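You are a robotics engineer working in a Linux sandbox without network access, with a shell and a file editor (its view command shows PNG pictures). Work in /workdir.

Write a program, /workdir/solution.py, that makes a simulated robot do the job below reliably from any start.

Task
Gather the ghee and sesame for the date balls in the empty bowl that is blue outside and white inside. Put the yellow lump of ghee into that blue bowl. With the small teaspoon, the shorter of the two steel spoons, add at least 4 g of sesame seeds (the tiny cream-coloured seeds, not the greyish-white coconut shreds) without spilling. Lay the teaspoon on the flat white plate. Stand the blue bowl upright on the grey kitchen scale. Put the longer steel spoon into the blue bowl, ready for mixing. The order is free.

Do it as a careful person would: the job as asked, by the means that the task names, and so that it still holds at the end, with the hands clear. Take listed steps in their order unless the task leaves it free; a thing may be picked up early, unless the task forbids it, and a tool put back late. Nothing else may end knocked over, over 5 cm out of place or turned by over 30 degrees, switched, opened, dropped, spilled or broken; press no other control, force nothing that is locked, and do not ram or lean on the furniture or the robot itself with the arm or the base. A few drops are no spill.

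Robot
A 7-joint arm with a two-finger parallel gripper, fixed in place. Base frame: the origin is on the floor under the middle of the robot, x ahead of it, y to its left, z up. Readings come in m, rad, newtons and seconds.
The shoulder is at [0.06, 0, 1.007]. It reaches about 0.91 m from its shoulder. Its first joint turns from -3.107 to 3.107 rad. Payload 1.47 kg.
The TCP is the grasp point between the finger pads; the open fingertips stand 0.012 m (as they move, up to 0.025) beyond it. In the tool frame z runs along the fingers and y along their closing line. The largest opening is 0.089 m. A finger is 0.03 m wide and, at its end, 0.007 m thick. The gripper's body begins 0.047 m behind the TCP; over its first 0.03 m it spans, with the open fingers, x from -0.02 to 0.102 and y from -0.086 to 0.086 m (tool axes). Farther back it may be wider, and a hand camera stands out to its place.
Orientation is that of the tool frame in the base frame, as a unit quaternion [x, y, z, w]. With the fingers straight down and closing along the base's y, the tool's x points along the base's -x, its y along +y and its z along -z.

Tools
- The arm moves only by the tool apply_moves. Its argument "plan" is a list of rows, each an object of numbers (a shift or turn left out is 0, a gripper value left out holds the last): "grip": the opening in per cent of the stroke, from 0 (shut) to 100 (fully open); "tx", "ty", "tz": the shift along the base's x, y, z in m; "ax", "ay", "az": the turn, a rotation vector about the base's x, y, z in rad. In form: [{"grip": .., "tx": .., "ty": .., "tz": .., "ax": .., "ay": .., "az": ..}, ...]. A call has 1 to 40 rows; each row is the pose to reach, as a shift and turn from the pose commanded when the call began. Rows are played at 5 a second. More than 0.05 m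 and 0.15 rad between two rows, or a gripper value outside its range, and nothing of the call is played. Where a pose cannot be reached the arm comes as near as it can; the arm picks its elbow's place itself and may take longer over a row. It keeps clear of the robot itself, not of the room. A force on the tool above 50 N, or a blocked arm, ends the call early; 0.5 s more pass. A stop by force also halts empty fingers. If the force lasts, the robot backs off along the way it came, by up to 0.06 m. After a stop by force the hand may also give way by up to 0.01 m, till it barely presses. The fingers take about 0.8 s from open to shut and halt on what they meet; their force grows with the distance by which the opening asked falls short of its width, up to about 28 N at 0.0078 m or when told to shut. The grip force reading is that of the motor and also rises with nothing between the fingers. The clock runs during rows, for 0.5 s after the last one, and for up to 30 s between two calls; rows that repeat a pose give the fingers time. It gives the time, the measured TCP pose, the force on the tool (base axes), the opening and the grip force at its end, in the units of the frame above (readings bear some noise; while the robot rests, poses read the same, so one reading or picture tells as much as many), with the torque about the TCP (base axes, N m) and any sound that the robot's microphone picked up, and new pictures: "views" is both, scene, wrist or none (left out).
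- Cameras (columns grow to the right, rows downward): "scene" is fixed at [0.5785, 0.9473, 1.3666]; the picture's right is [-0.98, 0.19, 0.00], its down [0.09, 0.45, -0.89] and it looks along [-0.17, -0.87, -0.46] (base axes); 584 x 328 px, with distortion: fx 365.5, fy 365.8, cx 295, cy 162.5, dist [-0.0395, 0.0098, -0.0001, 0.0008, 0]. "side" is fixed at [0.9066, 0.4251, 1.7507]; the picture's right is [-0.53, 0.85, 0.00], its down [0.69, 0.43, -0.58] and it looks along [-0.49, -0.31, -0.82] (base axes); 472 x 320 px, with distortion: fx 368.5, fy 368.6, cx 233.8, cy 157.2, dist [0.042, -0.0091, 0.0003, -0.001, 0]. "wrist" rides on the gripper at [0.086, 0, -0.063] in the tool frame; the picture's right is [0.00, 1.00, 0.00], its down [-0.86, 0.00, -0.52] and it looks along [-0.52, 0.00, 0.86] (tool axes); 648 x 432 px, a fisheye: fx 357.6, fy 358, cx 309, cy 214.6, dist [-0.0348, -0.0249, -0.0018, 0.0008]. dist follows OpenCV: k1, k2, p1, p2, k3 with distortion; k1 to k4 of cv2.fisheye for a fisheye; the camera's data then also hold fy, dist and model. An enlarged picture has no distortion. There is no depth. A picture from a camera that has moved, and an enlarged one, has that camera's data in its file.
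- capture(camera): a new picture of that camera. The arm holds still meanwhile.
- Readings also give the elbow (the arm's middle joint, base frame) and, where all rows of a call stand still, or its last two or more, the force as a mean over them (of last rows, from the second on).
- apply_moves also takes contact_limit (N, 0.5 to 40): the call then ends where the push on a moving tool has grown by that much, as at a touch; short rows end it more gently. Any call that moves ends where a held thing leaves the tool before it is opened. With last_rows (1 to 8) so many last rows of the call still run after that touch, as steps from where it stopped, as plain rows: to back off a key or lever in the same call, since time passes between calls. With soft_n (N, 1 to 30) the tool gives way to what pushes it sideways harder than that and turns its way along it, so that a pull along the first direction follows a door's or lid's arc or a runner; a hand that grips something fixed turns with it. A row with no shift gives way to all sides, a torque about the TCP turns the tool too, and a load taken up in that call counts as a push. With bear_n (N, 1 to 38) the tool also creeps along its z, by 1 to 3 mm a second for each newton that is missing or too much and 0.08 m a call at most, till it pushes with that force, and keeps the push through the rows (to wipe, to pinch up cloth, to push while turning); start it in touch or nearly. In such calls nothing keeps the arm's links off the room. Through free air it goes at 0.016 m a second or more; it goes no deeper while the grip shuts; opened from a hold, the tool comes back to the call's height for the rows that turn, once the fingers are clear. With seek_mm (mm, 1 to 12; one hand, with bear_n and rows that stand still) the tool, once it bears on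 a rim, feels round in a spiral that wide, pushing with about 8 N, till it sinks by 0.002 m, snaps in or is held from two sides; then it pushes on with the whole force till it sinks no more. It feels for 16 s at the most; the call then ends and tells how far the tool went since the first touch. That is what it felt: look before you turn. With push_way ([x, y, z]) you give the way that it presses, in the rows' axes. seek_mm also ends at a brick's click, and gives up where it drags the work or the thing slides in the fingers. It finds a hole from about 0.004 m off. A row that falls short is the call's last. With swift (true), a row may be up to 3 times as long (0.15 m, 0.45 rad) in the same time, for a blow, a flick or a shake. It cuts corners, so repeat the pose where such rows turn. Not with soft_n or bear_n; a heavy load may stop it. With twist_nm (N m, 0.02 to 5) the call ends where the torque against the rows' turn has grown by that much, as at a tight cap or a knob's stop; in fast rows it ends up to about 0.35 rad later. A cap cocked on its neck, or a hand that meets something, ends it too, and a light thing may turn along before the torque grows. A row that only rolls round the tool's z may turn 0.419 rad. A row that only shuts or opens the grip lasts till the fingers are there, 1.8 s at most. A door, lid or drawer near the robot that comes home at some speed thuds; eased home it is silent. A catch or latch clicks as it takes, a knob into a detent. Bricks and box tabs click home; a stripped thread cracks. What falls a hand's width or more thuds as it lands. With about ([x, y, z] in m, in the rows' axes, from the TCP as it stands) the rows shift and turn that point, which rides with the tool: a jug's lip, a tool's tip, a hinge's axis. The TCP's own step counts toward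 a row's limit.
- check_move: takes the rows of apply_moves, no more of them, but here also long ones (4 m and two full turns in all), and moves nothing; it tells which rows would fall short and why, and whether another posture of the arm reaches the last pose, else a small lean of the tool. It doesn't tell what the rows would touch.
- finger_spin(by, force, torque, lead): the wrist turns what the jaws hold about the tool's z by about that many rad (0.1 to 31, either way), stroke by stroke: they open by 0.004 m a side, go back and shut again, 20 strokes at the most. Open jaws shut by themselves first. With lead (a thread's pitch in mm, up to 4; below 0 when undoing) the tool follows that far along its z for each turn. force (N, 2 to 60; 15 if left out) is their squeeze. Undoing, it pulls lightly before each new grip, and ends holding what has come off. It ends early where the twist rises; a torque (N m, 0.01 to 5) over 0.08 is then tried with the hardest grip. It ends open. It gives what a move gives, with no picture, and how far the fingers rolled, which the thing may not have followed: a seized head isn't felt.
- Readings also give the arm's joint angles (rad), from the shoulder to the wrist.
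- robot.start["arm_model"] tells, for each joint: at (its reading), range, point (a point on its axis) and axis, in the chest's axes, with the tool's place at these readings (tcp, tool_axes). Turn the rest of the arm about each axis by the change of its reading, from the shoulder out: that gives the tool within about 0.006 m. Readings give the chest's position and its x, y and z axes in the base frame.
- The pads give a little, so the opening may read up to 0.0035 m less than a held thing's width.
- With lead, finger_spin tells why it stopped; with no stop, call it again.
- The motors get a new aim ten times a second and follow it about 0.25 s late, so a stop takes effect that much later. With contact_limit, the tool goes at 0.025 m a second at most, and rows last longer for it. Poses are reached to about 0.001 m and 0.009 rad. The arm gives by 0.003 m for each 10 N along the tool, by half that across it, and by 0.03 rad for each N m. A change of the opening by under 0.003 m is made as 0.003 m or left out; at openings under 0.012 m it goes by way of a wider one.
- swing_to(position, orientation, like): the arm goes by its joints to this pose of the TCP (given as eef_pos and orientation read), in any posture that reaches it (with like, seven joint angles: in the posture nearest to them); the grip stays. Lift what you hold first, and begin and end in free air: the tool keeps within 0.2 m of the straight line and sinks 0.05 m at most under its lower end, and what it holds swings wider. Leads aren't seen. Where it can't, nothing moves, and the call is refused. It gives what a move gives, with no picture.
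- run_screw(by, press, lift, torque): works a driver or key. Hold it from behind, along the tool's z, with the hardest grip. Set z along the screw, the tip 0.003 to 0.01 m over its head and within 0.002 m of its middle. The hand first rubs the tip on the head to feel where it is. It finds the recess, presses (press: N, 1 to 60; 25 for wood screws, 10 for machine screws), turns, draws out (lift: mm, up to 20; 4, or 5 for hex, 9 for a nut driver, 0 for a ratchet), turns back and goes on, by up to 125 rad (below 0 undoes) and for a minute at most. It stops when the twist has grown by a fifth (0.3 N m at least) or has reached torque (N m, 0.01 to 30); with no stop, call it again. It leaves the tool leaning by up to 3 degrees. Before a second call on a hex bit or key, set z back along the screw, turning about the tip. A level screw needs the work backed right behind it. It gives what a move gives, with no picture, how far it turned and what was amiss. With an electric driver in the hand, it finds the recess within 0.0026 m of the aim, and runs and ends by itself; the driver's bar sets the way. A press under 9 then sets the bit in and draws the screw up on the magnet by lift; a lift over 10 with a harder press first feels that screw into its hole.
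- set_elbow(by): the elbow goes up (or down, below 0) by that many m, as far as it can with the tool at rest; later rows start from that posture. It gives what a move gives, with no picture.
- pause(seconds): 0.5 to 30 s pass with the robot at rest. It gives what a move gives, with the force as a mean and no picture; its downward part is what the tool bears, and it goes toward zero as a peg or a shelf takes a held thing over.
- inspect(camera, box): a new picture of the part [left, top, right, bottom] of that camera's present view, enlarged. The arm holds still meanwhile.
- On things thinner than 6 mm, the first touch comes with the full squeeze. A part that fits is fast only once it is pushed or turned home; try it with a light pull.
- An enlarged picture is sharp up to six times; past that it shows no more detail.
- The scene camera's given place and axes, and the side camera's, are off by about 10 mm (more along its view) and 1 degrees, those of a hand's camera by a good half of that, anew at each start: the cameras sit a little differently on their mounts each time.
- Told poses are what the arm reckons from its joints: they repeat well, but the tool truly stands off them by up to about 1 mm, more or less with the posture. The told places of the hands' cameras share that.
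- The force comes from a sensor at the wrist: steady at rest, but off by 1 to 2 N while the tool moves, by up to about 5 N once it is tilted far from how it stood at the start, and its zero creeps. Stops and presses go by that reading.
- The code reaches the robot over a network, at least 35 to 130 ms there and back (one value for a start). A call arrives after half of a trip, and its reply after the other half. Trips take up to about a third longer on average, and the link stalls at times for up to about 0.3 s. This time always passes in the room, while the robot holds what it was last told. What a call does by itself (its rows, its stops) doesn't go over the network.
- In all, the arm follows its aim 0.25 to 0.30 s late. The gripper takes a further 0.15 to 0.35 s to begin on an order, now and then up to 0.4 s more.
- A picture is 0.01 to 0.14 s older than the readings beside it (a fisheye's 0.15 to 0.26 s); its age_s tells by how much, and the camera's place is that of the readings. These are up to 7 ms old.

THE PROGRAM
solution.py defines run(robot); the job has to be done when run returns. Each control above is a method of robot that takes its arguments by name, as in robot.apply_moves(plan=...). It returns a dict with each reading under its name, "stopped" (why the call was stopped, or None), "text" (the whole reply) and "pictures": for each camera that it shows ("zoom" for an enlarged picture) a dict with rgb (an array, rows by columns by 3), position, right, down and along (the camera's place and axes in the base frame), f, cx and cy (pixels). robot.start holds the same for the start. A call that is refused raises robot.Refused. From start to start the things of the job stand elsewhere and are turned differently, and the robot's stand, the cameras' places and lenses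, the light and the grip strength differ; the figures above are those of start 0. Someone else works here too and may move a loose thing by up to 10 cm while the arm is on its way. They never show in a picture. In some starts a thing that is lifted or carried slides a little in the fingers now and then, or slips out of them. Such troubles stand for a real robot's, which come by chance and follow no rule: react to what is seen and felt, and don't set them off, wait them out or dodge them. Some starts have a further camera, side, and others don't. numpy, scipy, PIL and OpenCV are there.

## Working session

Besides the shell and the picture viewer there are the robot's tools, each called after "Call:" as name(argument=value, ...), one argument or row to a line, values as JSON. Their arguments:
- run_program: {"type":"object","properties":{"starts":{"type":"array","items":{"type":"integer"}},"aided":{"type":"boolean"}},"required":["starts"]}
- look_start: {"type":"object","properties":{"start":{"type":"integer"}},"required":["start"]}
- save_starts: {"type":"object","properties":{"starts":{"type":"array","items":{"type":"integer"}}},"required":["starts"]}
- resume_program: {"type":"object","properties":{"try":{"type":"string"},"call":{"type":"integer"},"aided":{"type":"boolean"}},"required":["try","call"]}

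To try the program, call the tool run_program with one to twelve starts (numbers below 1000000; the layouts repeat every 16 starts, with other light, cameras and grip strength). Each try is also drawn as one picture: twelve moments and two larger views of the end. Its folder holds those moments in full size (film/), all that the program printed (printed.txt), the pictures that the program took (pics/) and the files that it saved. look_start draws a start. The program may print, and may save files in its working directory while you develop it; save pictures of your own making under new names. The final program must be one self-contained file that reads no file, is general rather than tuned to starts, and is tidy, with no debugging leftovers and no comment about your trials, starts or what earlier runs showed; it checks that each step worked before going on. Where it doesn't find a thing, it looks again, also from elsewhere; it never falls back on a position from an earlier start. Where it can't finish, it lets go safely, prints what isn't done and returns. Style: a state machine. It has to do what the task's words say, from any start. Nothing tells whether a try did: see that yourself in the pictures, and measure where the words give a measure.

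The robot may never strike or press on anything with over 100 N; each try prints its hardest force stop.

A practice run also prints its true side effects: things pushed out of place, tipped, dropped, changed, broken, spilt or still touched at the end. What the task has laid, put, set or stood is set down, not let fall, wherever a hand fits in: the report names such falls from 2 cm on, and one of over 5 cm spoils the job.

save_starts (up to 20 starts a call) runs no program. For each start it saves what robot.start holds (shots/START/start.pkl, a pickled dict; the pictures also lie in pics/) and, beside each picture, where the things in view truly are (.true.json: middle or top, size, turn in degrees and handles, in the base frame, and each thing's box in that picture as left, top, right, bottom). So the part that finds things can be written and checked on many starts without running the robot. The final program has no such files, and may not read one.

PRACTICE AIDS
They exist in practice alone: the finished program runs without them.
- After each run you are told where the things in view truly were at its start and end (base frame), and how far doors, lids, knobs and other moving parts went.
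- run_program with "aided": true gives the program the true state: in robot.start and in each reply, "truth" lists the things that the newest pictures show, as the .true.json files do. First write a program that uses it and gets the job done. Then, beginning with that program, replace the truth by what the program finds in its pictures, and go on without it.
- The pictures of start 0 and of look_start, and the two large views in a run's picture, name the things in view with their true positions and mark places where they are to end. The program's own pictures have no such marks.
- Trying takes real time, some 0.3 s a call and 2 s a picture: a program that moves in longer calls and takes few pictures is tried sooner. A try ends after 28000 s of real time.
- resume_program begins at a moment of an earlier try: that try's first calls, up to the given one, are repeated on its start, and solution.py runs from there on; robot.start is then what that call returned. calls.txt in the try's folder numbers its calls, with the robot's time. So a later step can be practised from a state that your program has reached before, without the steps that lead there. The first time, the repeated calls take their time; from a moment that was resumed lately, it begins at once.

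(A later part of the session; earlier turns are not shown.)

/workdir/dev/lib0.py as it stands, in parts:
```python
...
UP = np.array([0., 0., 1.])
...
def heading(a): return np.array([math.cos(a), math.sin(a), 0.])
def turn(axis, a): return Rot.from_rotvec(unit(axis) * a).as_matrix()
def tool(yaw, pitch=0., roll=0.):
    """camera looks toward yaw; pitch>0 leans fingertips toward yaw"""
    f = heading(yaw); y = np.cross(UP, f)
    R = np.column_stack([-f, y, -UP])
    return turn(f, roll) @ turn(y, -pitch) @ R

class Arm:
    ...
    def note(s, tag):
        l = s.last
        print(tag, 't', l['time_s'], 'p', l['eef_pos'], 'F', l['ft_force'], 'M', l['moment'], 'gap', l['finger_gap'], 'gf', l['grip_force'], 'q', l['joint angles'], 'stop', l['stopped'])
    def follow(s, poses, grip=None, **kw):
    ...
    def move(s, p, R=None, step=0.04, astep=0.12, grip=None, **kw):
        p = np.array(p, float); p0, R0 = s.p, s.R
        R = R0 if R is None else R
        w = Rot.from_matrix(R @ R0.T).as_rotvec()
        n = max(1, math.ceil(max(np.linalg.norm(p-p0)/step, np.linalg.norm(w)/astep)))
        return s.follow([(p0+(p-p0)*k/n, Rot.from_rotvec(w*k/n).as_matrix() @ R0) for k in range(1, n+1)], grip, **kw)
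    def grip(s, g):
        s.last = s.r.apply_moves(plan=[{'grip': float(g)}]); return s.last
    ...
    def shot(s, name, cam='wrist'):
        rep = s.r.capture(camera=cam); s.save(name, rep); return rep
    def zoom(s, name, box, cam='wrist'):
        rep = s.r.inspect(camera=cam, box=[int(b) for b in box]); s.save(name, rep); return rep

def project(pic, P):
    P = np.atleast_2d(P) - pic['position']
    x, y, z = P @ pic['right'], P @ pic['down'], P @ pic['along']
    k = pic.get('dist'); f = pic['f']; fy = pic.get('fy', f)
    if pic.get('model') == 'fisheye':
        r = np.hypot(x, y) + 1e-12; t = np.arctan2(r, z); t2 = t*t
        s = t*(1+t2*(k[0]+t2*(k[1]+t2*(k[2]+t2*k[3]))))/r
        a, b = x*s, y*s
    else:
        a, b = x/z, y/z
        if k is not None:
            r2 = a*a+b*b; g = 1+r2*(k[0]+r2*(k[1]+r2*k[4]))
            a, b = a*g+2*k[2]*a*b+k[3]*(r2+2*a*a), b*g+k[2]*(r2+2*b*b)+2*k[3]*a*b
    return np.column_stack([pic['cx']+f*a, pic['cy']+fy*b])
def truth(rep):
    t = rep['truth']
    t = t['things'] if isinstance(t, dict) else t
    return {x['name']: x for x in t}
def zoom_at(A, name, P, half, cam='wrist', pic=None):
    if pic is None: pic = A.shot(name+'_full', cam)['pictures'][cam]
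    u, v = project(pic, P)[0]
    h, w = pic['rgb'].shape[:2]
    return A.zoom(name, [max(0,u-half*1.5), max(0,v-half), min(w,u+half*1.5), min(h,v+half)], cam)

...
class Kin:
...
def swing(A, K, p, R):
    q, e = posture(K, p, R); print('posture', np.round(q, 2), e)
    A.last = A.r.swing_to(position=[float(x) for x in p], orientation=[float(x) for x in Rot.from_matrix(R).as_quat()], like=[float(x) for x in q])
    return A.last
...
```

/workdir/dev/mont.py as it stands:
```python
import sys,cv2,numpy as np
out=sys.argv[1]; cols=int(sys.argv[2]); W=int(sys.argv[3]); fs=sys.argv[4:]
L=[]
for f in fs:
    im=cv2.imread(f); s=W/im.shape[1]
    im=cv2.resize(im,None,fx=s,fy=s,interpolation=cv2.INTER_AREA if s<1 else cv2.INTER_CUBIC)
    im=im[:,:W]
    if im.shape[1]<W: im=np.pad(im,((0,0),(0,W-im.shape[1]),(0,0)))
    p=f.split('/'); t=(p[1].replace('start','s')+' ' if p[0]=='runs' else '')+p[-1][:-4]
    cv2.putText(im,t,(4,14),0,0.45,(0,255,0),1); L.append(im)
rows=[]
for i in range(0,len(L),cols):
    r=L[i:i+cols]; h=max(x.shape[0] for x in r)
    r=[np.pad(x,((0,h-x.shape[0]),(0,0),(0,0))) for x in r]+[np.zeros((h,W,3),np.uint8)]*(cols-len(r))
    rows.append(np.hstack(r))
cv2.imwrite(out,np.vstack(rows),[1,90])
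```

Call:
run_program(
  starts=[20,36,52,4],
  aided=true,
)

```text
start 20: the program ran to its end; ended at 31 s after 27 calls; force stops 0; side effects: teaspoon is still touched; picture: runs/004_start20/film.png
truly, at the start (base frame, m): ghee lump middle [0.284, 0.354, 0.919]; cereal bowl middle [0.445, 0.154, 0.934], turned 151.0 degrees; teaspoon middle [0.493, 0.512, 0.907], turned 52.0 degrees; sesame bowl middle [0.653, 0.249, 0.925], turned -45.0 degrees; side plate middle [0.283, 0.354, 0.91], turned -45.0 degrees; kitchen scale pan top [0.39, 0.632, 0.918], turned -41.0 degrees; spoon middle [0.592, 0.017, 0.909], turned 148.0 degrees
truly, at the end (base frame, m): ghee lump middle [0.284, 0.354, 0.919]; cereal bowl middle [0.445, 0.154, 0.934], turned 151.0 degrees; teaspoon middle [0.529, 0.078, 1.027], turned -144.0 degrees; sesame bowl middle [0.653, 0.249, 0.925], turned -45.0 degrees; side plate middle [0.283, 0.354, 0.91], turned -45.0 degrees; kitchen scale pan top [0.39, 0.632, 0.918], turned -41.0 degrees; spoon middle [0.592, 0.017, 0.909], turned 148.0 degrees; walnut half middle [0.562, 0.307, 0.93], turned -54.0 degrees; walnut piece middle [0.599, 0.309, 0.929], turned -34.0 degrees; walnut half middle [0.585, 0.316, 0.932], turned -54.0 degrees; walnut piece middle [0.546, 0.316, 0.926], turned -42.0 degrees; walnut piece middle [0.611, 0.315, 0.935], turned -64.0 degrees; walnut half middle [0.561, 0.325, 0.933], turned -46.0 degrees; walnut piece middle [0.605, 0.323, 0.935], turned -31.0 degrees; walnut piece middle [0.593, 0.329, 0.933], turned -62.0 degrees; walnut half middle [0.583, 0.33, 0.923], turned -128.0 degrees
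truly, parts that move: kitchen scale tare button slides from 0 (shut) to 2 (open) mm: -0 at the start, -0 to -0 on the way, -0 at the end
posture [ 0.86  0.23  0.    1.66  0.02  0.85 -0.06] 1.051842459829985e-06
touch t 10.2 p [0.4701, 0.4832, 0.9291] F [0.0, 0.6, 1.4] M [-0.18, 0.03, -0.01] gap 0.0265 gf 0.0 q [0.819, 0.335, 0.049, 1.869, 0.003, 0.538, -0.051] stop stopped in row 10: the force on the tool changed by as much as was asked; the commanded pose now lies on the row's line, as far along as the tool got
shut t 13.3 p [0.469, 0.4826, 0.9295] F [0.0, 1.2, 0.4] M [-0.16, -0.01, -0.03] gap 0.0085 gf 28.2 q [0.819, 0.33, 0.051, 1.876, 0.003, 0.536, -0.051] stop None
shut 13.3 0.0085 28.2 None (array([0.0268, 0.0003, 0.0359]), 2, 51.0)
lift 15.5 0.0085 27.8 None (array([0.0272, 0.0002, 0.0356]), 2, 51.0)
1 17.9 0.0085 28.2 None (array([ 0.026 , -0.0007,  0.0353]), 2, 2.0)
2 20.3 0.0085 27.6 None (array([0.0255, 0.0005, 0.0352]), 3, -46.0)
3 22.8 0.0085 27.5 None (array([0.0253, 0.0013, 0.0351]), 2, -95.0)
4 25.2 0.0085 28.1 None (array([0.0264, 0.001 , 0.0356]), 2, -144.0)
x 26.7 0.0085 27.8 None (array([0.0259, 0.0024, 0.0363]), 2, -144.0)
x 28.1 0.0085 28.2 None (array([0.026 , 0.0007, 0.0353]), 2, -144.0)
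x 29.5 0.0085 27.8 None (array([0.0259, 0.0023, 0.0361]), 2, -144.0)
x 30.9 0.0085 27.6 None (array([0.0258, 0.0013, 0.0359]), 2, -144.0)

start 36: the program ran to its end; ended at 28 s after 27 calls; force stops 0; side effects: teaspoon is still touched; picture: runs/004_start36/film.png
truly, at the start (base frame, m): ghee lump middle [0.284, 0.354, 0.919]; cereal bowl middle [0.445, 0.154, 0.934], turned 151.0 degrees; teaspoon middle [0.493, 0.512, 0.907], turned 52.0 degrees; sesame bowl middle [0.653, 0.249, 0.925], turned -45.0 degrees; side plate middle [0.283, 0.354, 0.91], turned -45.0 degrees; kitchen scale pan top [0.39, 0.632, 0.918], turned -41.0 degrees; spoon middle [0.592, 0.017, 0.909], turned 148.0 degrees
truly, at the end (base frame, m): ghee lump middle [0.284, 0.354, 0.919]; cereal bowl middle [0.445, 0.154, 0.934], turned 151.0 degrees; teaspoon middle [0.515, 0.148, 1.025], turned 160.0 degrees; sesame bowl middle [0.653, 0.249, 0.925], turned -45.0 degrees; side plate middle [0.283, 0.354, 0.91], turned -45.0 degrees; kitchen scale pan top [0.39, 0.632, 0.918], turned -41.0 degrees; spoon middle [0.592, 0.017, 0.909], turned 148.0 degrees; walnut piece middle [0.582, 0.298, 0.927], turned -21.0 degrees; walnut half middle [0.562, 0.307, 0.93], turned -54.0 degrees; walnut piece middle [0.593, 0.301, 0.926], turned -44.0 degrees; walnut piece middle [0.543, 0.311, 0.93], turned -34.0 degrees; walnut half middle [0.585, 0.316, 0.932], turned -54.0 degrees; walnut piece middle [0.599, 0.309, 0.929], turned -34.0 degrees; walnut piece middle [0.546, 0.316, 0.926], turned -42.0 degrees; walnut piece middle [0.611, 0.315, 0.935], turned -64.0 degrees; walnut half middle [0.561, 0.325, 0.933], turned -46.0 degrees
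truly, parts that move: kitchen scale tare button slides from 0 (shut) to 2 (open) mm: -0 at the start, -0 to -0 on the way, -0 at the end
posture [ 0.86  0.23  0.    1.66  0.02  0.85 -0.06] 1.0516860554788776e-06
touch t 9.0 p [0.4704, 0.4832, 0.9287] F [0.1, -0.1, 0.9] M [-0.04, 0.07, 0.02] gap 0.026 gf 0.0 q [0.862, 0.335, 0.002, 1.866, 0.031, 0.545, -0.066] stop stopped in row 10: the force on the tool changed by as much as was asked; the commanded pose now lies on the row's line, as far along as the tool got
shut t 11.2 p [0.4701, 0.4834, 0.9297] F [0.2, 0.6, 0.2] M [-0.07, 0.06, 0.0] gap 0.0084 gf 27.6 q [0.864, 0.332, 0.0, 1.874, 0.028, 0.531, -0.063] stop None
shut 11.2 0.0084 27.6 None (array([ 0.0249, -0.0011,  0.0353]), 2, 51.0)
lift 13.3 0.0084 27.8 None (array([ 0.0258, -0.0007,  0.0354]), 3, 51.0)
1 16.2 0.0084 27.5 None (array([0.0241, 0.0001, 0.0351]), 3, -19.0)
2 19.1 0.0084 28.3 None (array([0.024 , 0.0016, 0.035 ]), 3, -88.0)
3 21.9 0.0084 27.9 None (array([0.025 , 0.0022, 0.0356]), 3, -157.0)
4 24.1 0.0084 27.8 None (array([0.0253, 0.0011, 0.036 ]), 3, 161.0)
x 24.9 0.0084 27.5 None (array([0.0249, 0.0015, 0.0357]), 3, 161.0)
x 26.2 0.0084 27.9 None (array([0.0247, 0.0011, 0.0359]), 3, 161.0)
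x 27.4 0.0084 27.8 None (array([0.0256, 0.0021, 0.0363]), 3, 161.0)
x 28.4 0.0084 28.0 None (array([0.0254, 0.0022, 0.0354]), 3, 160.0)

start 52: the program ran to its end; ended at 24 s after 27 calls; force stops 0; side effects: teaspoon is still touched; picture: runs/004_start52/film.png
truly, at the start (base frame, m): ghee lump middle [0.284, 0.354, 0.919]; cereal bowl middle [0.445, 0.154, 0.934], turned 151.0 degrees; teaspoon middle [0.493, 0.512, 0.907], turned 52.0 degrees; sesame bowl middle [0.653, 0.249, 0.925], turned -45.0 degrees; side plate middle [0.283, 0.354, 0.91], turned -45.0 degrees; kitchen scale pan top [0.39, 0.632, 0.918], turned -41.0 degrees; spoon middle [0.592, 0.017, 0.909], turned 148.0 degrees; kitchen scale tare button middle [0.363, 0.518, 0.919], slid to -0.0 (shut 0.0, open 0.002); walnut piece middle [0.539, 0.354, 0.932], turned -19.0 degrees
truly, at the end (base frame, m): ghee lump middle [0.284, 0.354, 0.919]; cereal bowl middle [0.445, 0.154, 0.934], turned 151.0 degrees; teaspoon middle [0.571, 0.136, 1.027], turned 73.0 degrees; sesame bowl middle [0.653, 0.249, 0.925], turned -45.0 degrees; side plate middle [0.283, 0.354, 0.91], turned -45.0 degrees; kitchen scale pan top [0.39, 0.632, 0.918], turned -41.0 degrees; spoon middle [0.592, 0.017, 0.909], turned 148.0 degrees; walnut piece middle [0.582, 0.298, 0.927], turned -21.0 degrees; walnut half middle [0.562, 0.307, 0.93], turned -54.0 degrees; walnut piece middle [0.593, 0.301, 0.926], turned -44.0 degrees; walnut piece middle [0.543, 0.311, 0.93], turned -34.0 degrees; walnut piece middle [0.599, 0.309, 0.929], turned -34.0 degrees; walnut half middle [0.585, 0.316, 0.932], turned -54.0 degrees; walnut piece middle [0.546, 0.316, 0.926], turned -42.0 degrees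; walnut piece middle [0.611, 0.315, 0.935], turned -64.0 degrees; walnut half middle [0.561, 0.325, 0.933], turned -46.0 degrees
truly, parts that move: kitchen scale tare button slides from 0 (shut) to 2 (open) mm: -0 at the start, -0 to -0 on the way, -0 at the end
posture [ 0.86  0.23  0.    1.66  0.02  0.85 -0.06] 1.06120235174961e-06
touch t 8.2 p [0.4698, 0.483, 0.9289] F [0.0, -0.4, 0.5] M [0.01, 0.03, 0.02] gap 0.0271 gf 0.0 q [0.846, 0.333, 0.017, 1.869, 0.03, 0.539, -0.066] stop stopped in row 10: the force on the tool changed by as much as was asked; the commanded pose now lies on the row's line, as far along as the tool got
shut t 10.4 p [0.4698, 0.483, 0.9299] F [0.1, 0.4, 0.4] M [-0.08, 0.03, -0.01] gap 0.0085 gf 27.9 q [0.853, 0.33, 0.012, 1.873, 0.017, 0.538, -0.056] stop None
shut 10.4 0.0085 27.9 None (array([0.0253, 0.0002, 0.0356]), 2, 52.0)
lift 12.5 0.0085 28.4 None (array([0.0257, 0.0004, 0.0357]), 2, 52.0)
1 13.9 0.0085 28.2 None (array([0.0258, 0.0008, 0.0355]), 2, 57.0)
2 15.4 0.0085 27.6 None (array([0.0249, 0.0003, 0.035 ]), 2, 62.0)
3 16.9 0.0085 27.9 None (array([ 0.0255, -0.0001,  0.0353]), 2, 68.0)
4 18.3 0.0085 27.9 None (array([0.0246, 0.    , 0.0358]), 2, 73.0)
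x 19.6 0.0085 27.7 None (array([ 0.0251, -0.0006,  0.0359]), 2, 73.0)
x 20.9 0.0085 27.8 None (array([ 0.0249, -0.0002,  0.0358]), 2, 73.0)
x 22.1 0.0085 28.1 None (array([ 0.0252, -0.0005,  0.036 ]), 2, 73.0)
x 23.7 0.0085 27.7 None (array([ 0.0255, -0.0001,  0.0362]), 2, 73.0)

start 4: the program ran to its end; ended at 24 s after 27 calls; force stops 0; side effects: teaspoon was dropped, not set down; teaspoon was let fall 7 cm into its place; picture: runs/004_start4/film.png
truly, at the start (base frame, m): ghee lump middle [0.284, 0.354, 0.919]; cereal bowl middle [0.445, 0.154, 0.934], turned 151.0 degrees; teaspoon middle [0.493, 0.512, 0.907], turned 52.0 degrees; sesame bowl middle [0.653, 0.249, 0.925], turned -45.0 degrees; side plate middle [0.283, 0.354, 0.91], turned -45.0 degrees; kitchen scale pan top [0.39, 0.632, 0.918], turned -41.0 degrees; spoon middle [0.592, 0.017, 0.909], turned 148.0 degrees; walnut half middle [0.562, 0.307, 0.93], turned -54.0 degrees; walnut piece middle [0.582, 0.298, 0.927], turned -21.0 degrees; walnut half middle [0.561, 0.325, 0.933], turned -46.0 degrees; walnut piece middle [0.544, 0.338, 0.929], turned -42.0 degrees; walnut half middle [0.585, 0.316, 0.932], turned -54.0 degrees; walnut piece middle [0.539, 0.354, 0.932], turned -19.0 degrees; walnut piece middle [0.557, 0.353, 0.927], turned -20.0 degrees; walnut piece middle [0.611, 0.315, 0.935], turned -64.0 degrees; walnut bowl middle [0.576, 0.335, 0.925], turned -45.0 degrees
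truly, at the end (base frame, m): ghee lump middle [0.284, 0.354, 0.919]; cereal bowl middle [0.445, 0.154, 0.934], turned 151.0 degrees; teaspoon middle [0.47, 0.475, 0.907], turned 54.0 degrees; sesame bowl middle [0.653, 0.249, 0.925], turned -45.0 degrees; side plate middle [0.283, 0.354, 0.91], turned -45.0 degrees; kitchen scale pan top [0.39, 0.632, 0.918], turned -41.0 degrees; spoon middle [0.592, 0.017, 0.909], turned 148.0 degrees; walnut piece middle [0.582, 0.298, 0.927], turned -21.0 degrees; walnut half middle [0.562, 0.307, 0.93], turned -54.0 degrees; walnut piece middle [0.593, 0.301, 0.926], turned -44.0 degrees; walnut piece middle [0.543, 0.311, 0.93], turned -34.0 degrees; walnut piece middle [0.599, 0.309, 0.929], turned -34.0 degrees; walnut half middle [0.585, 0.316, 0.932], turned -54.0 degrees; walnut piece middle [0.546, 0.316, 0.926], turned -42.0 degrees; walnut piece middle [0.611, 0.315, 0.935], turned -64.0 degrees; walnut half middle [0.561, 0.325, 0.933], turned -46.0 degrees
truly, parts that move: kitchen scale tare button slides from 0 (shut) to 2 (open) mm: -0 at the start, -0 to -0 on the way, -0 at the end
posture [ 0.86  0.23  0.    1.66  0.02  0.85 -0.06] 1.0648395304021083e-06
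touch t 8.5 p [0.4696, 0.4821, 0.9291] F [-0.3, -0.3, 0.7] M [0.0, -0.01, 0.0] gap 0.0268 gf 0.1 q [0.873, 0.33, -0.009, 1.876, 0.035, 0.534, -0.072] stop stopped in row 9: the force on the tool changed by as much as was asked; the commanded pose now lies on the row's line, as far along as the tool got
shut t 10.6 p [0.4697, 0.482, 0.9299] F [-0.1, -0.2, 0.2] M [0.02, -0.01, 0.01] gap 0.0084 gf 22.0 q [0.873, 0.328, -0.009, 1.876, 0.035, 0.536, -0.07] stop None
shut 10.6 0.0084 22.0 None (array([ 0.0259, -0.0002,  0.036 ]), 1, 52.0)
lift 12.6 0.0 17.8 stopped in row 7: the held thing left the tool; the commanded pose is now the measured one (array([-0.0595,  0.0042,  0.13  ]), 0, 54.0)
1 14.2 0.0 18.0 None (array([-0.0032, -0.0715,  0.1534]), 5, 54.0)
2 15.8 0.0 17.4 None (array([ 0.0527, -0.1482,  0.1779]), 5, 54.0)
3 17.4 0.0 18.2 None (array([ 0.1098, -0.2251,  0.2009]), 5, 54.0)
4 18.8 0.0 17.9 None (array([ 0.1662, -0.3012,  0.2258]), 5, 54.0)
x 20.1 0.0 18.0 None (array([ 0.0932, -0.2391,  0.1969]), 5, 54.0)
x 21.3 0.0 17.7 None (array([ 0.1661, -0.2992,  0.2288]), 5, 54.0)
x 22.5 0.0 18.2 None (array([ 0.0927, -0.2393,  0.1961]), 5, 54.0)
x 23.7 0.0 17.5 None (array([ 0.1677, -0.3001,  0.2262]), 5, 54.0)
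```

```bash
cd /workdir/dev; cat > e2.py <<'E'
def run(robot):
    A = Arm(robot); K = Kin(robot.start); T = truth(robot.start)
    t = T['teaspoon']; first = True
    for beta, L in [(0.0, 0.085), (0.4, 0.103), (0.0, 0.085), (0.4, 0.103), (0.2,0.1)]:
        print('== beta', beta, L, t['centre'], t['yaw'], t['tilt'])
        yaw = math.radians(t['yaw']); d = heading(yaw)
        c = np.array(t['centre']); tip = c + 0.07*d
        R = tool(yaw+math.pi, -beta)
        g = tip - L*d; g[2] = 0.9
        corner = np.array([-0.015, 0, 0.025])
        def tcp(z):
            p = g - R @ np.array([-0.015*beta, 0, 0.025]); p[2] = 0.9 + z - (R @ corner)[2]; return p
        if first: swing(A, K, tcp(0.08), R); first = False
        A.move(tcp(0.06), R, grip=30)
        A.move(tcp(0.008), R)
        A.move(tcp(-0.008), R, step=0.002, contact_limit=3)
        A.move(A.p + [0,0,0.001], R)
        A.grip(0); p0 = A.p
        def st(tag):
            r = robot.capture(camera='wrist'); t = truth(r).get('teaspoon')
            print(tag, A.last['time_s'], A.last['finger_gap'], A.last['grip_force'], A.last['stopped'], t and (np.round(A.R.T @ (np.array(t['centre'])-A.p), 4), t['tilt'], t['yaw']))
            return t
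        st('shut')
        for dp in ([0,0,0.05],[0,0,0.12],[-0.1,-0.1,0.1],[0,0,0.05],[0,0,0.002]):
            A.move(p0 + dp, R, step=0.02); t = st('m')
            if A.last['finger_gap'] < 0.002: break
        A.grip(30); A.move(p0+[0,0,0.1]); t = st('end')
E
cat lib0.py e2.py > ../solution.py
```

```text
(no output)
```

Call:
run_program(
  starts=[4],
  aided=true,
)

```text
start 4: the program ran to its end; ended at 84 s after 88 calls; force stops 0; side effects: none; picture: runs/005_start4/film.png
truly, at the start (base frame, m): ghee lump middle [0.284, 0.354, 0.919]; cereal bowl middle [0.445, 0.154, 0.934], turned 151.0 degrees; teaspoon middle [0.493, 0.512, 0.907], turned 52.0 degrees; sesame bowl middle [0.653, 0.249, 0.925], turned -45.0 degrees; side plate middle [0.283, 0.354, 0.91], turned -45.0 degrees; kitchen scale pan top [0.39, 0.632, 0.918], turned -41.0 degrees; spoon middle [0.592, 0.017, 0.909], turned 148.0 degrees; walnut half middle [0.562, 0.307, 0.93], turned -54.0 degrees; walnut piece middle [0.582, 0.298, 0.927], turned -21.0 degrees; walnut half middle [0.561, 0.325, 0.933], turned -46.0 degrees; walnut piece middle [0.544, 0.338, 0.929], turned -42.0 degrees; walnut half middle [0.585, 0.316, 0.932], turned -54.0 degrees; walnut piece middle [0.539, 0.354, 0.932], turned -19.0 degrees; walnut piece middle [0.557, 0.353, 0.927], turned -20.0 degrees; walnut piece middle [0.611, 0.315, 0.935], turned -64.0 degrees; walnut bowl middle [0.576, 0.335, 0.925], turned -45.0 degrees
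truly, at the end (base frame, m): ghee lump middle [0.284, 0.354, 0.919]; cereal bowl middle [0.445, 0.154, 0.934], turned 151.0 degrees; teaspoon middle [0.483, 0.489, 0.907], turned 43.0 degrees; sesame bowl middle [0.653, 0.249, 0.925], turned -45.0 degrees; side plate middle [0.283, 0.354, 0.91], turned -45.0 degrees; kitchen scale pan top [0.39, 0.632, 0.918], turned -41.0 degrees; spoon middle [0.592, 0.017, 0.909], turned 148.0 degrees; kitchen scale tare button middle [0.363, 0.518, 0.919], slid to -0.0 (shut 0.0, open 0.002); walnut piece middle [0.539, 0.354, 0.932], turned -19.0 degrees; pistachio bowl middle [0.596, 0.449, 0.925], turned -45.0 degrees; walnut piece middle [0.549, 0.36, 0.925], turned -43.0 degrees; walnut piece middle [0.579, 0.375, 0.931], turned -45.0 degrees; walnut piece middle [0.557, 0.353, 0.927], turned -20.0 degrees; walnut piece middle [0.568, 0.363, 0.927], turned -46.0 degrees; walnut piece middle [0.544, 0.338, 0.929], turned -42.0 degrees; walnut piece middle [0.583, 0.362, 0.934], turned -48.0 degrees
truly, parts that move: kitchen scale tare button slides from 0 (shut) to 2 (open) mm: -0 at the start, -0 to -0 on the way, -0 at the end
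 0.9   0.    1.52 -0.04] 5.517616953333779e-09
shut 9.8 0.0076 22.1 None (array([ 0.0146, -0.    ,  0.0193]), 1, 52.0)
m 11.4 0.0 17.8 stopped in row 3: the held thing left the tool; the commanded pose is now the measured one (array([-0.0069, -0.0038,  0.069 ]), 13, 53.0)
end 13.8 0.0268 0.1 None (array([-0.0069, -0.0038,  0.1186]), 13, 53.0)
== beta 0.4 0.103 [0.476, 0.497, 0.907] 53.0 13
shut 20.2 0.0025 18.5 None (array([0.0235, 0.0031, 0.0386]), 77, 43.0)
m 21.6 0.0025 18.7 None (array([0.0241, 0.003 , 0.0381]), 78, 43.0)
m 23.2 0.0025 18.7 None (array([0.0235, 0.0033, 0.0384]), 79, 43.0)
m 25.4 0.0025 18.4 None (array([0.0245, 0.0027, 0.0385]), 79, 43.0)
m 27.7 0.0025 18.2 None (array([0.0239, 0.0026, 0.0391]), 79, 43.0)
m 29.1 0.0025 18.4 None (array([0.0231, 0.0025, 0.0382]), 79, 43.0)
end 31.6 0.0268 0.2 None (array([-0.0193,  0.0152,  0.1323]), 18, 40.0)
== beta 0.0 0.085 [0.487, 0.486, 0.907] 40.0 18
shut 38.1 0.0076 21.9 None (array([ 0.0152, -0.0001,  0.0196]), 17, 42.0)
m 39.3 0.0076 21.4 None (array([ 0.0158, -0.0003,  0.0189]), 16, 41.0)
m 40.7 0.0076 21.4 None (array([ 0.0152, -0.0006,  0.0197]), 17, 41.0)
m 43.0 0.0076 21.9 None (array([ 0.0153, -0.0006,  0.0195]), 17, 41.0)
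m 45.3 0.0076 21.9 None (array([ 0.0152, -0.    ,  0.0191]), 17, 41.0)
m 46.5 0.0076 22.0 None (array([ 0.0155, -0.0001,  0.0194]), 17, 42.0)
end 49.3 0.0264 0.1 None (array([ 0.0152, -0.    ,  0.1197]), 18, 42.0)
== beta 0.4 0.103 [0.487, 0.486, 0.907] 42.0 18
shut 55.7 0.0025 18.7 None (array([ 0.0256, -0.0029,  0.0361]), 93, 52.0)
m 56.9 0.0025 18.5 None (array([ 0.0255, -0.0027,  0.0348]), 92, 52.0)
m 58.3 0.0025 19.6 None (array([ 0.0253, -0.0035,  0.0356]), 92, 52.0)
m 60.5 0.0025 18.7 None (array([ 0.0255, -0.0029,  0.0356]), 93, 52.0)
m 62.9 0.0025 18.3 None (array([ 0.0258, -0.0027,  0.0354]), 93, 52.0)
m 64.1 0.0025 18.4 None (array([ 0.024 , -0.0029,  0.0364]), 92, 52.0)
end 66.9 0.0268 0.0 None (array([-0.0189, -0.0182,  0.1286]), 13, 58.0)
== beta 0.2 0.1 [0.472, 0.497, 0.907] 58.0 13
shut 73.4 0.0029 18.9 None (array([0.0269, 0.0036, 0.027 ]), 88, 48.0)
m 74.6 0.0029 19.0 None (array([0.0269, 0.0031, 0.0272]), 88, 48.0)
m 76.1 0.0029 18.5 None (array([0.0276, 0.0025, 0.0271]), 88, 48.0)
m 78.3 0.0029 19.1 None (array([0.0269, 0.0037, 0.0266]), 87, 48.0)
m 80.6 0.0025 18.5 None (array([0.0274, 0.0031, 0.03  ]), 87, 48.0)
m 81.8 0.0025 18.8 None (array([0.0277, 0.0032, 0.0287]), 87, 48.0)
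end 84.3 0.0268 0.0 None (array([0.0059, 0.0128, 0.1279]), 13, 43.0)
```

```bash
cd /workdir; cat runs/005_start4/printed.txt | cut -c1-200;  python3 dev/mont.py v/m.jpg 3 648 $(ls runs/004_start{20,36,52}/pics/*zoom.png)
```

```text
== beta 0.0 0.085 [0.493, 0.512, 0.907] 52.0 0
posture [ 0.87  0.72  0.    0.9   0.    1.52 -0.04] 5.517616953333779e-09
shut 9.8 0.0076 22.1 None (array([ 0.0146, -0.    ,  0.0193]), 1, 52.0)
m 11.4 0.0 17.8 stopped in row 3: the held thing left the tool; the commanded pose is now the measured one (array([-0.0069, -0.0038,  0.069 ]), 13, 53.0)
end 13.8 0.0268 0.1 None (array([-0.0069, -0.0038,  0.1186]), 13, 53.0)
== beta 0.4 0.103 [0.476, 0.497, 0.907] 53.0 13
shut 20.2 0.0025 18.5 None (array([0.0235, 0.0031, 0.0386]), 77, 43.0)
m 21.6 0.0025 18.7 None (array([0.0241, 0.003 , 0.0381]), 78, 43.0)
m 23.2 0.0025 18.7 None (array([0.0235, 0.0033, 0.0384]), 79, 43.0)
m 25.4 0.0025 18.4 None (array([0.0245, 0.0027, 0.0385]), 79, 43.0)
m 27.7 0.0025 18.2 None (array([0.0239, 0.0026, 0.0391]), 79, 43.0)
m 29.1 0.0025 18.4 None (array([0.0231, 0.0025, 0.0382]), 79, 43.0)
end 31.6 0.0268 0.2 None (array([-0.0193,  0.0152,  0.1323]), 18, 40.0)
== beta 0.0 0.085 [0.487, 0.486, 0.907] 40.0 18
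shut 38.1 0.0076 21.9 None (array([ 0.0152, -0.0001,  0.0196]), 17, 42.0)
m 39.3 0.0076 21.4 None (array([ 0.0158, -0.0003,  0.0189]), 16, 41.0)
m 40.7 0.0076 21.4 None (array([ 0.0152, -0.0006,  0.0197]), 17, 41.0)
m 43.0 0.0076 21.9 None (array([ 0.0153, -0.0006,  0.0195]), 17, 41.0)
m 45.3 0.0076 21.9 None (array([ 0.0152, -0.    ,  0.0191]), 17, 41.0)
m 46.5 0.0076 22.0 None (array([ 0.0155, -0.0001,  0.0194]), 17, 42.0)
end 49.3 0.0264 0.1 None (array([ 0.0152, -0.    ,  0.1197]), 18, 42.0)
== beta 0.4 0.103 [0.487, 0.486, 0.907] 42.0 18
shut 55.7 0.0025 18.7 None (array([ 0.0256, -0.0029,  0.0361]), 93, 52.0)
m 56.9 0.0025 18.5 None (array([ 0.0255, -0.0027,  0.0348]), 92, 52.0)
m 58.3 0.0025 19.6 None (array([ 0.0253, -0.0035,  0.0356]), 92, 52.0)
m 60.5 0.0025 18.7 None (array([ 0.0255, -0.0029,  0.0356]), 93, 52.0)
m 62.9 0.0025 18.3 None (array([ 0.0258, -0.0027,  0.0354]), 93, 52.0)
m 64.1 0.0025 18.4 None (array([ 0.024 , -0.0029,  0.0364]), 92, 52.0)
end 66.9 0.0268 0.0 None (array([-0.0189, -0.0182,  0.1286]), 13, 58.0)
== beta 0.2 0.1 [0.472, 0.497, 0.907] 58.0 13
shut 73.4 0.0029 18.9 None (array([0.0269, 0.0036, 0.027 ]), 88, 48.0)
m 74.6 0.0029 19.0 None (array([0.0269, 0.0031, 0.0272]), 88, 48.0)
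m 76.1 0.0029 18.5 None (array([0.0276, 0.0025, 0.0271]), 88, 48.0)
m 78.3 0.0029 19.1 None (array([0.0269, 0.0037, 0.0266]), 87, 48.0)
m 80.6 0.0025 18.5 None (array([0.0274, 0.0031, 0.03  ]), 87, 48.0)
m 81.8 0.0025 18.8 None (array([0.0277, 0.0032, 0.0287]), 87, 48.0)
end 84.3 0.0268 0.0 None (array([0.0059, 0.0128, 0.1279]), 13, 43.0)
```

View /workdir/v/m.jpg

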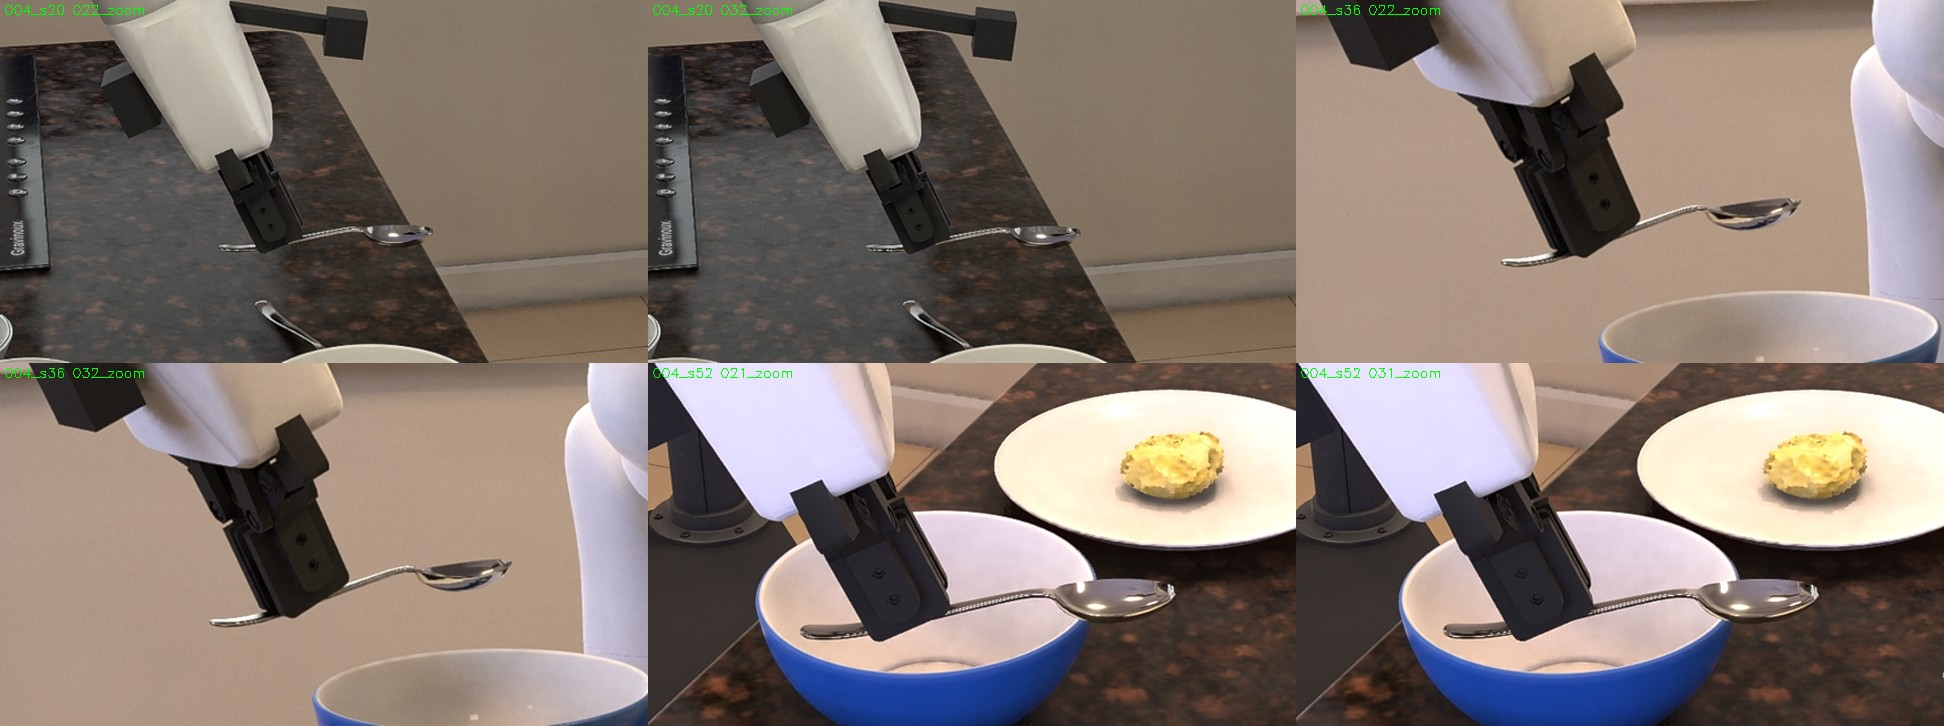

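```bash
cd /workdir; cat > /tmp/a.py <<'E'
exec(open('/workdir/dev/lib0.py').read())
np.set_printoptions(precision=4,suppress=True,linewidth=150)
def side(run,c,yaw):
    r=pickle.load(open(f'/workdir/runs/{run}/show.pkl','rb')); p=r['pictures']['zoom']
    d=heading(math.radians(yaw)); s=8000
    xs=np.arange(-0.09,0.09,1/s); zs=np.arange(0.035,-0.025,-1/s)
    X,Z=np.meshgrid(xs,zs); P=np.array(c)+X[...,None]*d+Z[...,None]*UP
    uv=project(p,P.reshape(-1,3)).reshape(*X.shape,2).astype(np.float32)
    im=cv2.remap(p['rgb'][:,:,::-1].copy(),uv[...,0],uv[...,1],cv2.INTER_CUBIC)
    for x in range(-9,9): cv2.line(im,(int((x/100+0.09)*s),0),(int((x/100+0.09)*s),999),(0,255,0),1); cv2.putText(im,str(x),(int((x/100+0.09)*s)+2,12),0,.4,(0,255,0))
    for z in range(-2,4): cv2.line(im,(0,int((0.035-z/100)*s)),(2000,int((0.035-z/100)*s)),(0,255,0),1)
    v=np.array(c)-p['position']; print(math.degrees(math.asin(v[2]/np.linalg.norm(v))))
    return im
cv2.imwrite('v/m.jpg',np.vstack([side('004_start36',[0.515, 0.148, 1.025],160),side('004_start20',[0.529, 0.078, 1.027],-144)]))
E
python3 /tmp/a.py
```

```text
-11.873117769161365
-22.922023336723687
```

View /workdir/v/m.jpg

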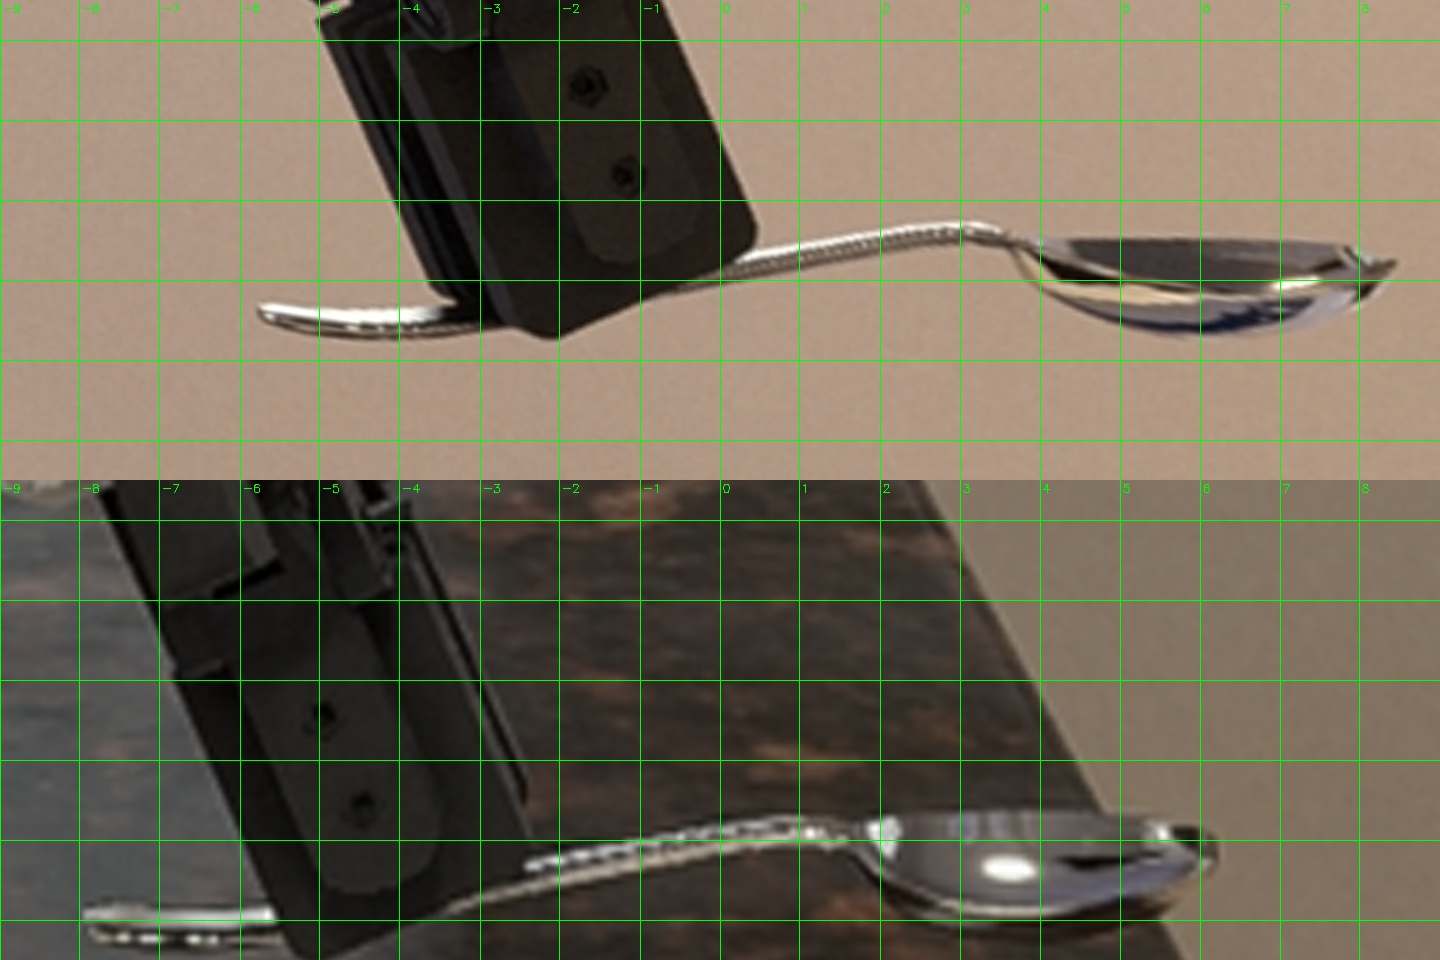

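```bash
cd /workdir/dev; cat >> lib0.py <<'E'

def frame(p, R):
    T = np.eye(4); T[:3, :3] = R; T[:3, 3] = p; return T
def spoon_frame(tip, yaw, pitch=0., roll=0.):
    """origin at the tip; x toward the tip; pitch>0 dips the head"""
    R = turn(UP, yaw) @ turn([0,1,0], pitch) @ turn([1,0,0], roll)
    return frame(tip, R)
def split(T): return T[:3, 3].copy(), T[:3, :3].copy()
def grab_tea(A, K, t, beta=0.1, L=0.082, sw=True):
    yaw = math.radians(t['yaw']); d = heading(yaw)
    c = np.array(t['centre']); tip = c + t['size'][0]/2*d
    R = tool(yaw+math.pi, -beta)
    g = tip - L*d; g[2] = 0.9
    corner = np.array([-0.015*np.sign(beta), 0, 0.025])
    def tcp(z):
        p = g - R @ np.array([0, 0, 0.025]); p[2] = 0.9 + z - (R @ corner)[2]; return p
    if sw: swing(A, K, tcp(0.08), R)
    A.move(tcp(0.06), R, grip=30)
    A.move(tcp(0.008), R)
    A.move(tcp(-0.008), R, step=0.002, contact_limit=3)
    A.move(A.p + [0,0,0.001], R)
    A.grip(0); A.note('shut')
    tip[2] = 0.909
    return np.linalg.inv(spoon_frame(tip, yaw)) @ frame(A.p, A.R)
def path(keys, G, step, astep):
    out = []
    for a, b in zip(keys, keys[1:]):
        a, b = np.array(a, float), np.array(b, float)
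        n = max(1, math.ceil(max(np.linalg.norm((b-a)[:3])/step, np.abs((b-a)[3:]).max()/astep)))
        for k in range(1, n+1):
            x = a + (b-a)*k/n
            out.append(split(spoon_frame(x[:3], *x[3:]) @ G))
    return out
E
cat > e3.py <<'E'
def run(robot):
    A = Arm(robot); K = Kin(robot.start); T = truth(robot.start)
    G = grab_tea(A, K, T['teaspoon'])
    A.move(A.p+[0,0,0.085], step=0.02)
    S = np.array(T['sesame bowl']['centre']); B = np.array(T['cereal bowl']['centre'])
    yaw = 0.4; d = heading(yaw); zs = 0.94; D = math.radians
    def key(s, z, th): return [S[0]+s*d[0], S[1]+s*d[1], zs+z, yaw, D(th), 0]
    cam = robot.start['pictures']['scene']
    def look(tag, P):
        A.note(tag); A.shot(tag); zoom_at(A, tag+'s', P, 36, 'scene', cam)
    k0 = key(0.02, 0.055, -4)
    A.move(*split(spoon_frame(k0[:3], *k0[3:]) @ G), step=0.03); look('over', S+[0,0,0.04])
    for it in range(3):
        ks = [k0, key(-0.018, 0.02, 40), key(-0.018, 0.006, 40)]
        A.follow(path(ks, G, 0.015, 0.1))
        ks = [ks[-1], key(0.002,-0.014,38), key(0.018,-0.018,30)]
        A.follow(path(ks, G, 0.004, 0.04)); look(f'in{it}', S+[0,0,0.02])
        ks = [ks[-1], key(0.028,-0.010,22), key(0.028,0.002,13), key(0.026,0.017,3), key(0.024,0.03,-4)]
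        A.follow(path(ks, G, 0.004, 0.04)); look(f'out{it}', S+[0,0,0.04])
        A.zoom(f'z{it}', [229,0,389,160])
        kb = [B[0]+0.015*d[0], B[1]+0.015*d[1], 0.995, yaw, D(-4), 0]
        A.follow(path([ks[-1], k0, kb], G, 0.012, 0.05)); look(f'carry{it}', B+[0,0,0.04])
        kc = [B[0]+0.02*d[0], B[1]+0.02*d[1], 0.945, yaw, D(30), 0]
        kd = [B[0]+0.0*d[0], B[1]+0.0*d[1], 0.935, yaw, D(60), 0]
        A.follow(path([kb, kc, kd], G, 0.008, 0.08)); look(f'dump{it}', B)
        A.follow(path([kd, kc, kb], G, 0.02, 0.12)); A.shot(f'after{it}')
        A.follow(path([kb, k0], G, 0.03, 0.12))
E
cat lib0.py e3.py > ../solution.py
```

```text
(no output)
```

Call:
run_program(
  starts=[20],
  aided=true,
)

```text
start 20: the program crashed; ended at 18 s after 12 calls; force stops 0; side effects: none; picture: runs/006_start20/film.png
truly, at the start (base frame, m): ghee lump middle [0.284, 0.354, 0.919]; cereal bowl middle [0.445, 0.154, 0.934], turned 151.0 degrees; teaspoon middle [0.493, 0.512, 0.907], turned 52.0 degrees; sesame bowl middle [0.653, 0.249, 0.925], turned -45.0 degrees; side plate middle [0.283, 0.354, 0.91], turned -45.0 degrees; kitchen scale pan top [0.39, 0.632, 0.918], turned -41.0 degrees; spoon middle [0.592, 0.017, 0.909], turned 148.0 degrees
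truly, at the end (base frame, m): ghee lump middle [0.284, 0.354, 0.919]; cereal bowl middle [0.445, 0.154, 0.934], turned 151.0 degrees; teaspoon middle [0.489, 0.508, 0.907], turned 52.0 degrees; sesame bowl middle [0.653, 0.249, 0.925], turned -45.0 degrees; side plate middle [0.283, 0.354, 0.91], turned -45.0 degrees; kitchen scale pan top [0.39, 0.632, 0.918], turned -41.0 degrees; spoon middle [0.592, 0.017, 0.909], turned 148.0 degrees; walnut piece middle [0.582, 0.298, 0.927], turned -21.0 degrees; walnut piece middle [0.593, 0.301, 0.926], turned -44.0 degrees; walnut half middle [0.562, 0.307, 0.93], turned -54.0 degrees; walnut piece middle [0.599, 0.309, 0.929], turned -34.0 degrees; walnut half middle [0.585, 0.316, 0.932], turned -54.0 degrees; walnut piece middle [0.611, 0.315, 0.935], turned -64.0 degrees; walnut piece middle [0.605, 0.323, 0.935], turned -31.0 degrees; walnut piece middle [0.543, 0.311, 0.93], turned -34.0 degrees; walnut half middle [0.561, 0.325, 0.933], turned -46.0 degrees
truly, parts that move: kitchen scale tare button slides from 0 (shut) to 2 (open) mm: -0 at the start, -0 to -0 on the way, -0 at the end
posture [ 0.87  0.58  0.    1.15  0.    1.31 -0.04] 1.252435219493212e-07
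shut t 10.9 p [0.4849, 0.5007, 0.9273] F [-0.1, 0.4, 0.3] M [-0.05, -0.03, 0.0] gap 0.0076 gf 28.1 q [0.846, 0.602, 0.028, 1.346, -0.012, 1.094, -0.033] stop None
over t 15.1 p [0.5929, 0.2232, 1.0079] F [-0.7, 0.4, 0.5] M [-0.08, -0.09, -0.01] gap 0.0 gf 23.1 q [0.531, 0.211, -0.152, 1.712, 0.045, 1.049, -0.031] stop None
Traceback (most recent call last):
  File "solution.py", line 193, in run
    A.follow(path(ks, G, 0.004, 0.04)); look(f'in{it}', S+[0,0,0.02])
    ~~~~~~~~^^^^^^^^^^^^^^^^^^^^^^^^^^
  File "solution.py", line 36, in follow
    s.last = s.r.apply_moves(plan=rows, **kw)
             ~~~~~~~~~~~~~~~^^^^^^^^^^^^^^^^^
Refused: row 1 steps farther than a row can; nothing moved
```

```bash
cd /workdir; cat runs/006_start20/printed.txt | cut -c1-200;  python3 dev/mont.py v/m.jpg 4 480 $(ls runs/006_start20/pics/*.png | grep -v /000_ | head -22)
```

```text
posture [ 0.87  0.58  0.    1.15  0.    1.31 -0.04] 1.252435219493212e-07
shut t 10.9 p [0.4849, 0.5007, 0.9273] F [-0.1, 0.4, 0.3] M [-0.05, -0.03, 0.0] gap 0.0076 gf 28.1 q [0.846, 0.602, 0.028, 1.346, -0.012, 1.094, -0.033] stop None
over t 15.1 p [0.5929, 0.2232, 1.0079] F [-0.7, 0.4, 0.5] M [-0.08, -0.09, -0.01] gap 0.0 gf 23.1 q [0.531, 0.211, -0.152, 1.712, 0.045, 1.049, -0.031] stop None
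Traceback (most recent call last):
  File "solution.py", line 193, in run
    A.follow(path(ks, G, 0.004, 0.04)); look(f'in{it}', S+[0,0,0.02])
    ~~~~~~~~^^^^^^^^^^^^^^^^^^^^^^^^^^
  File "solution.py", line 36, in follow
    s.last = s.r.apply_moves(plan=rows, **kw)
             ~~~~~~~~~~~~~~~^^^^^^^^^^^^^^^^^
Refused: row 1 steps farther than a row can; nothing moved
```

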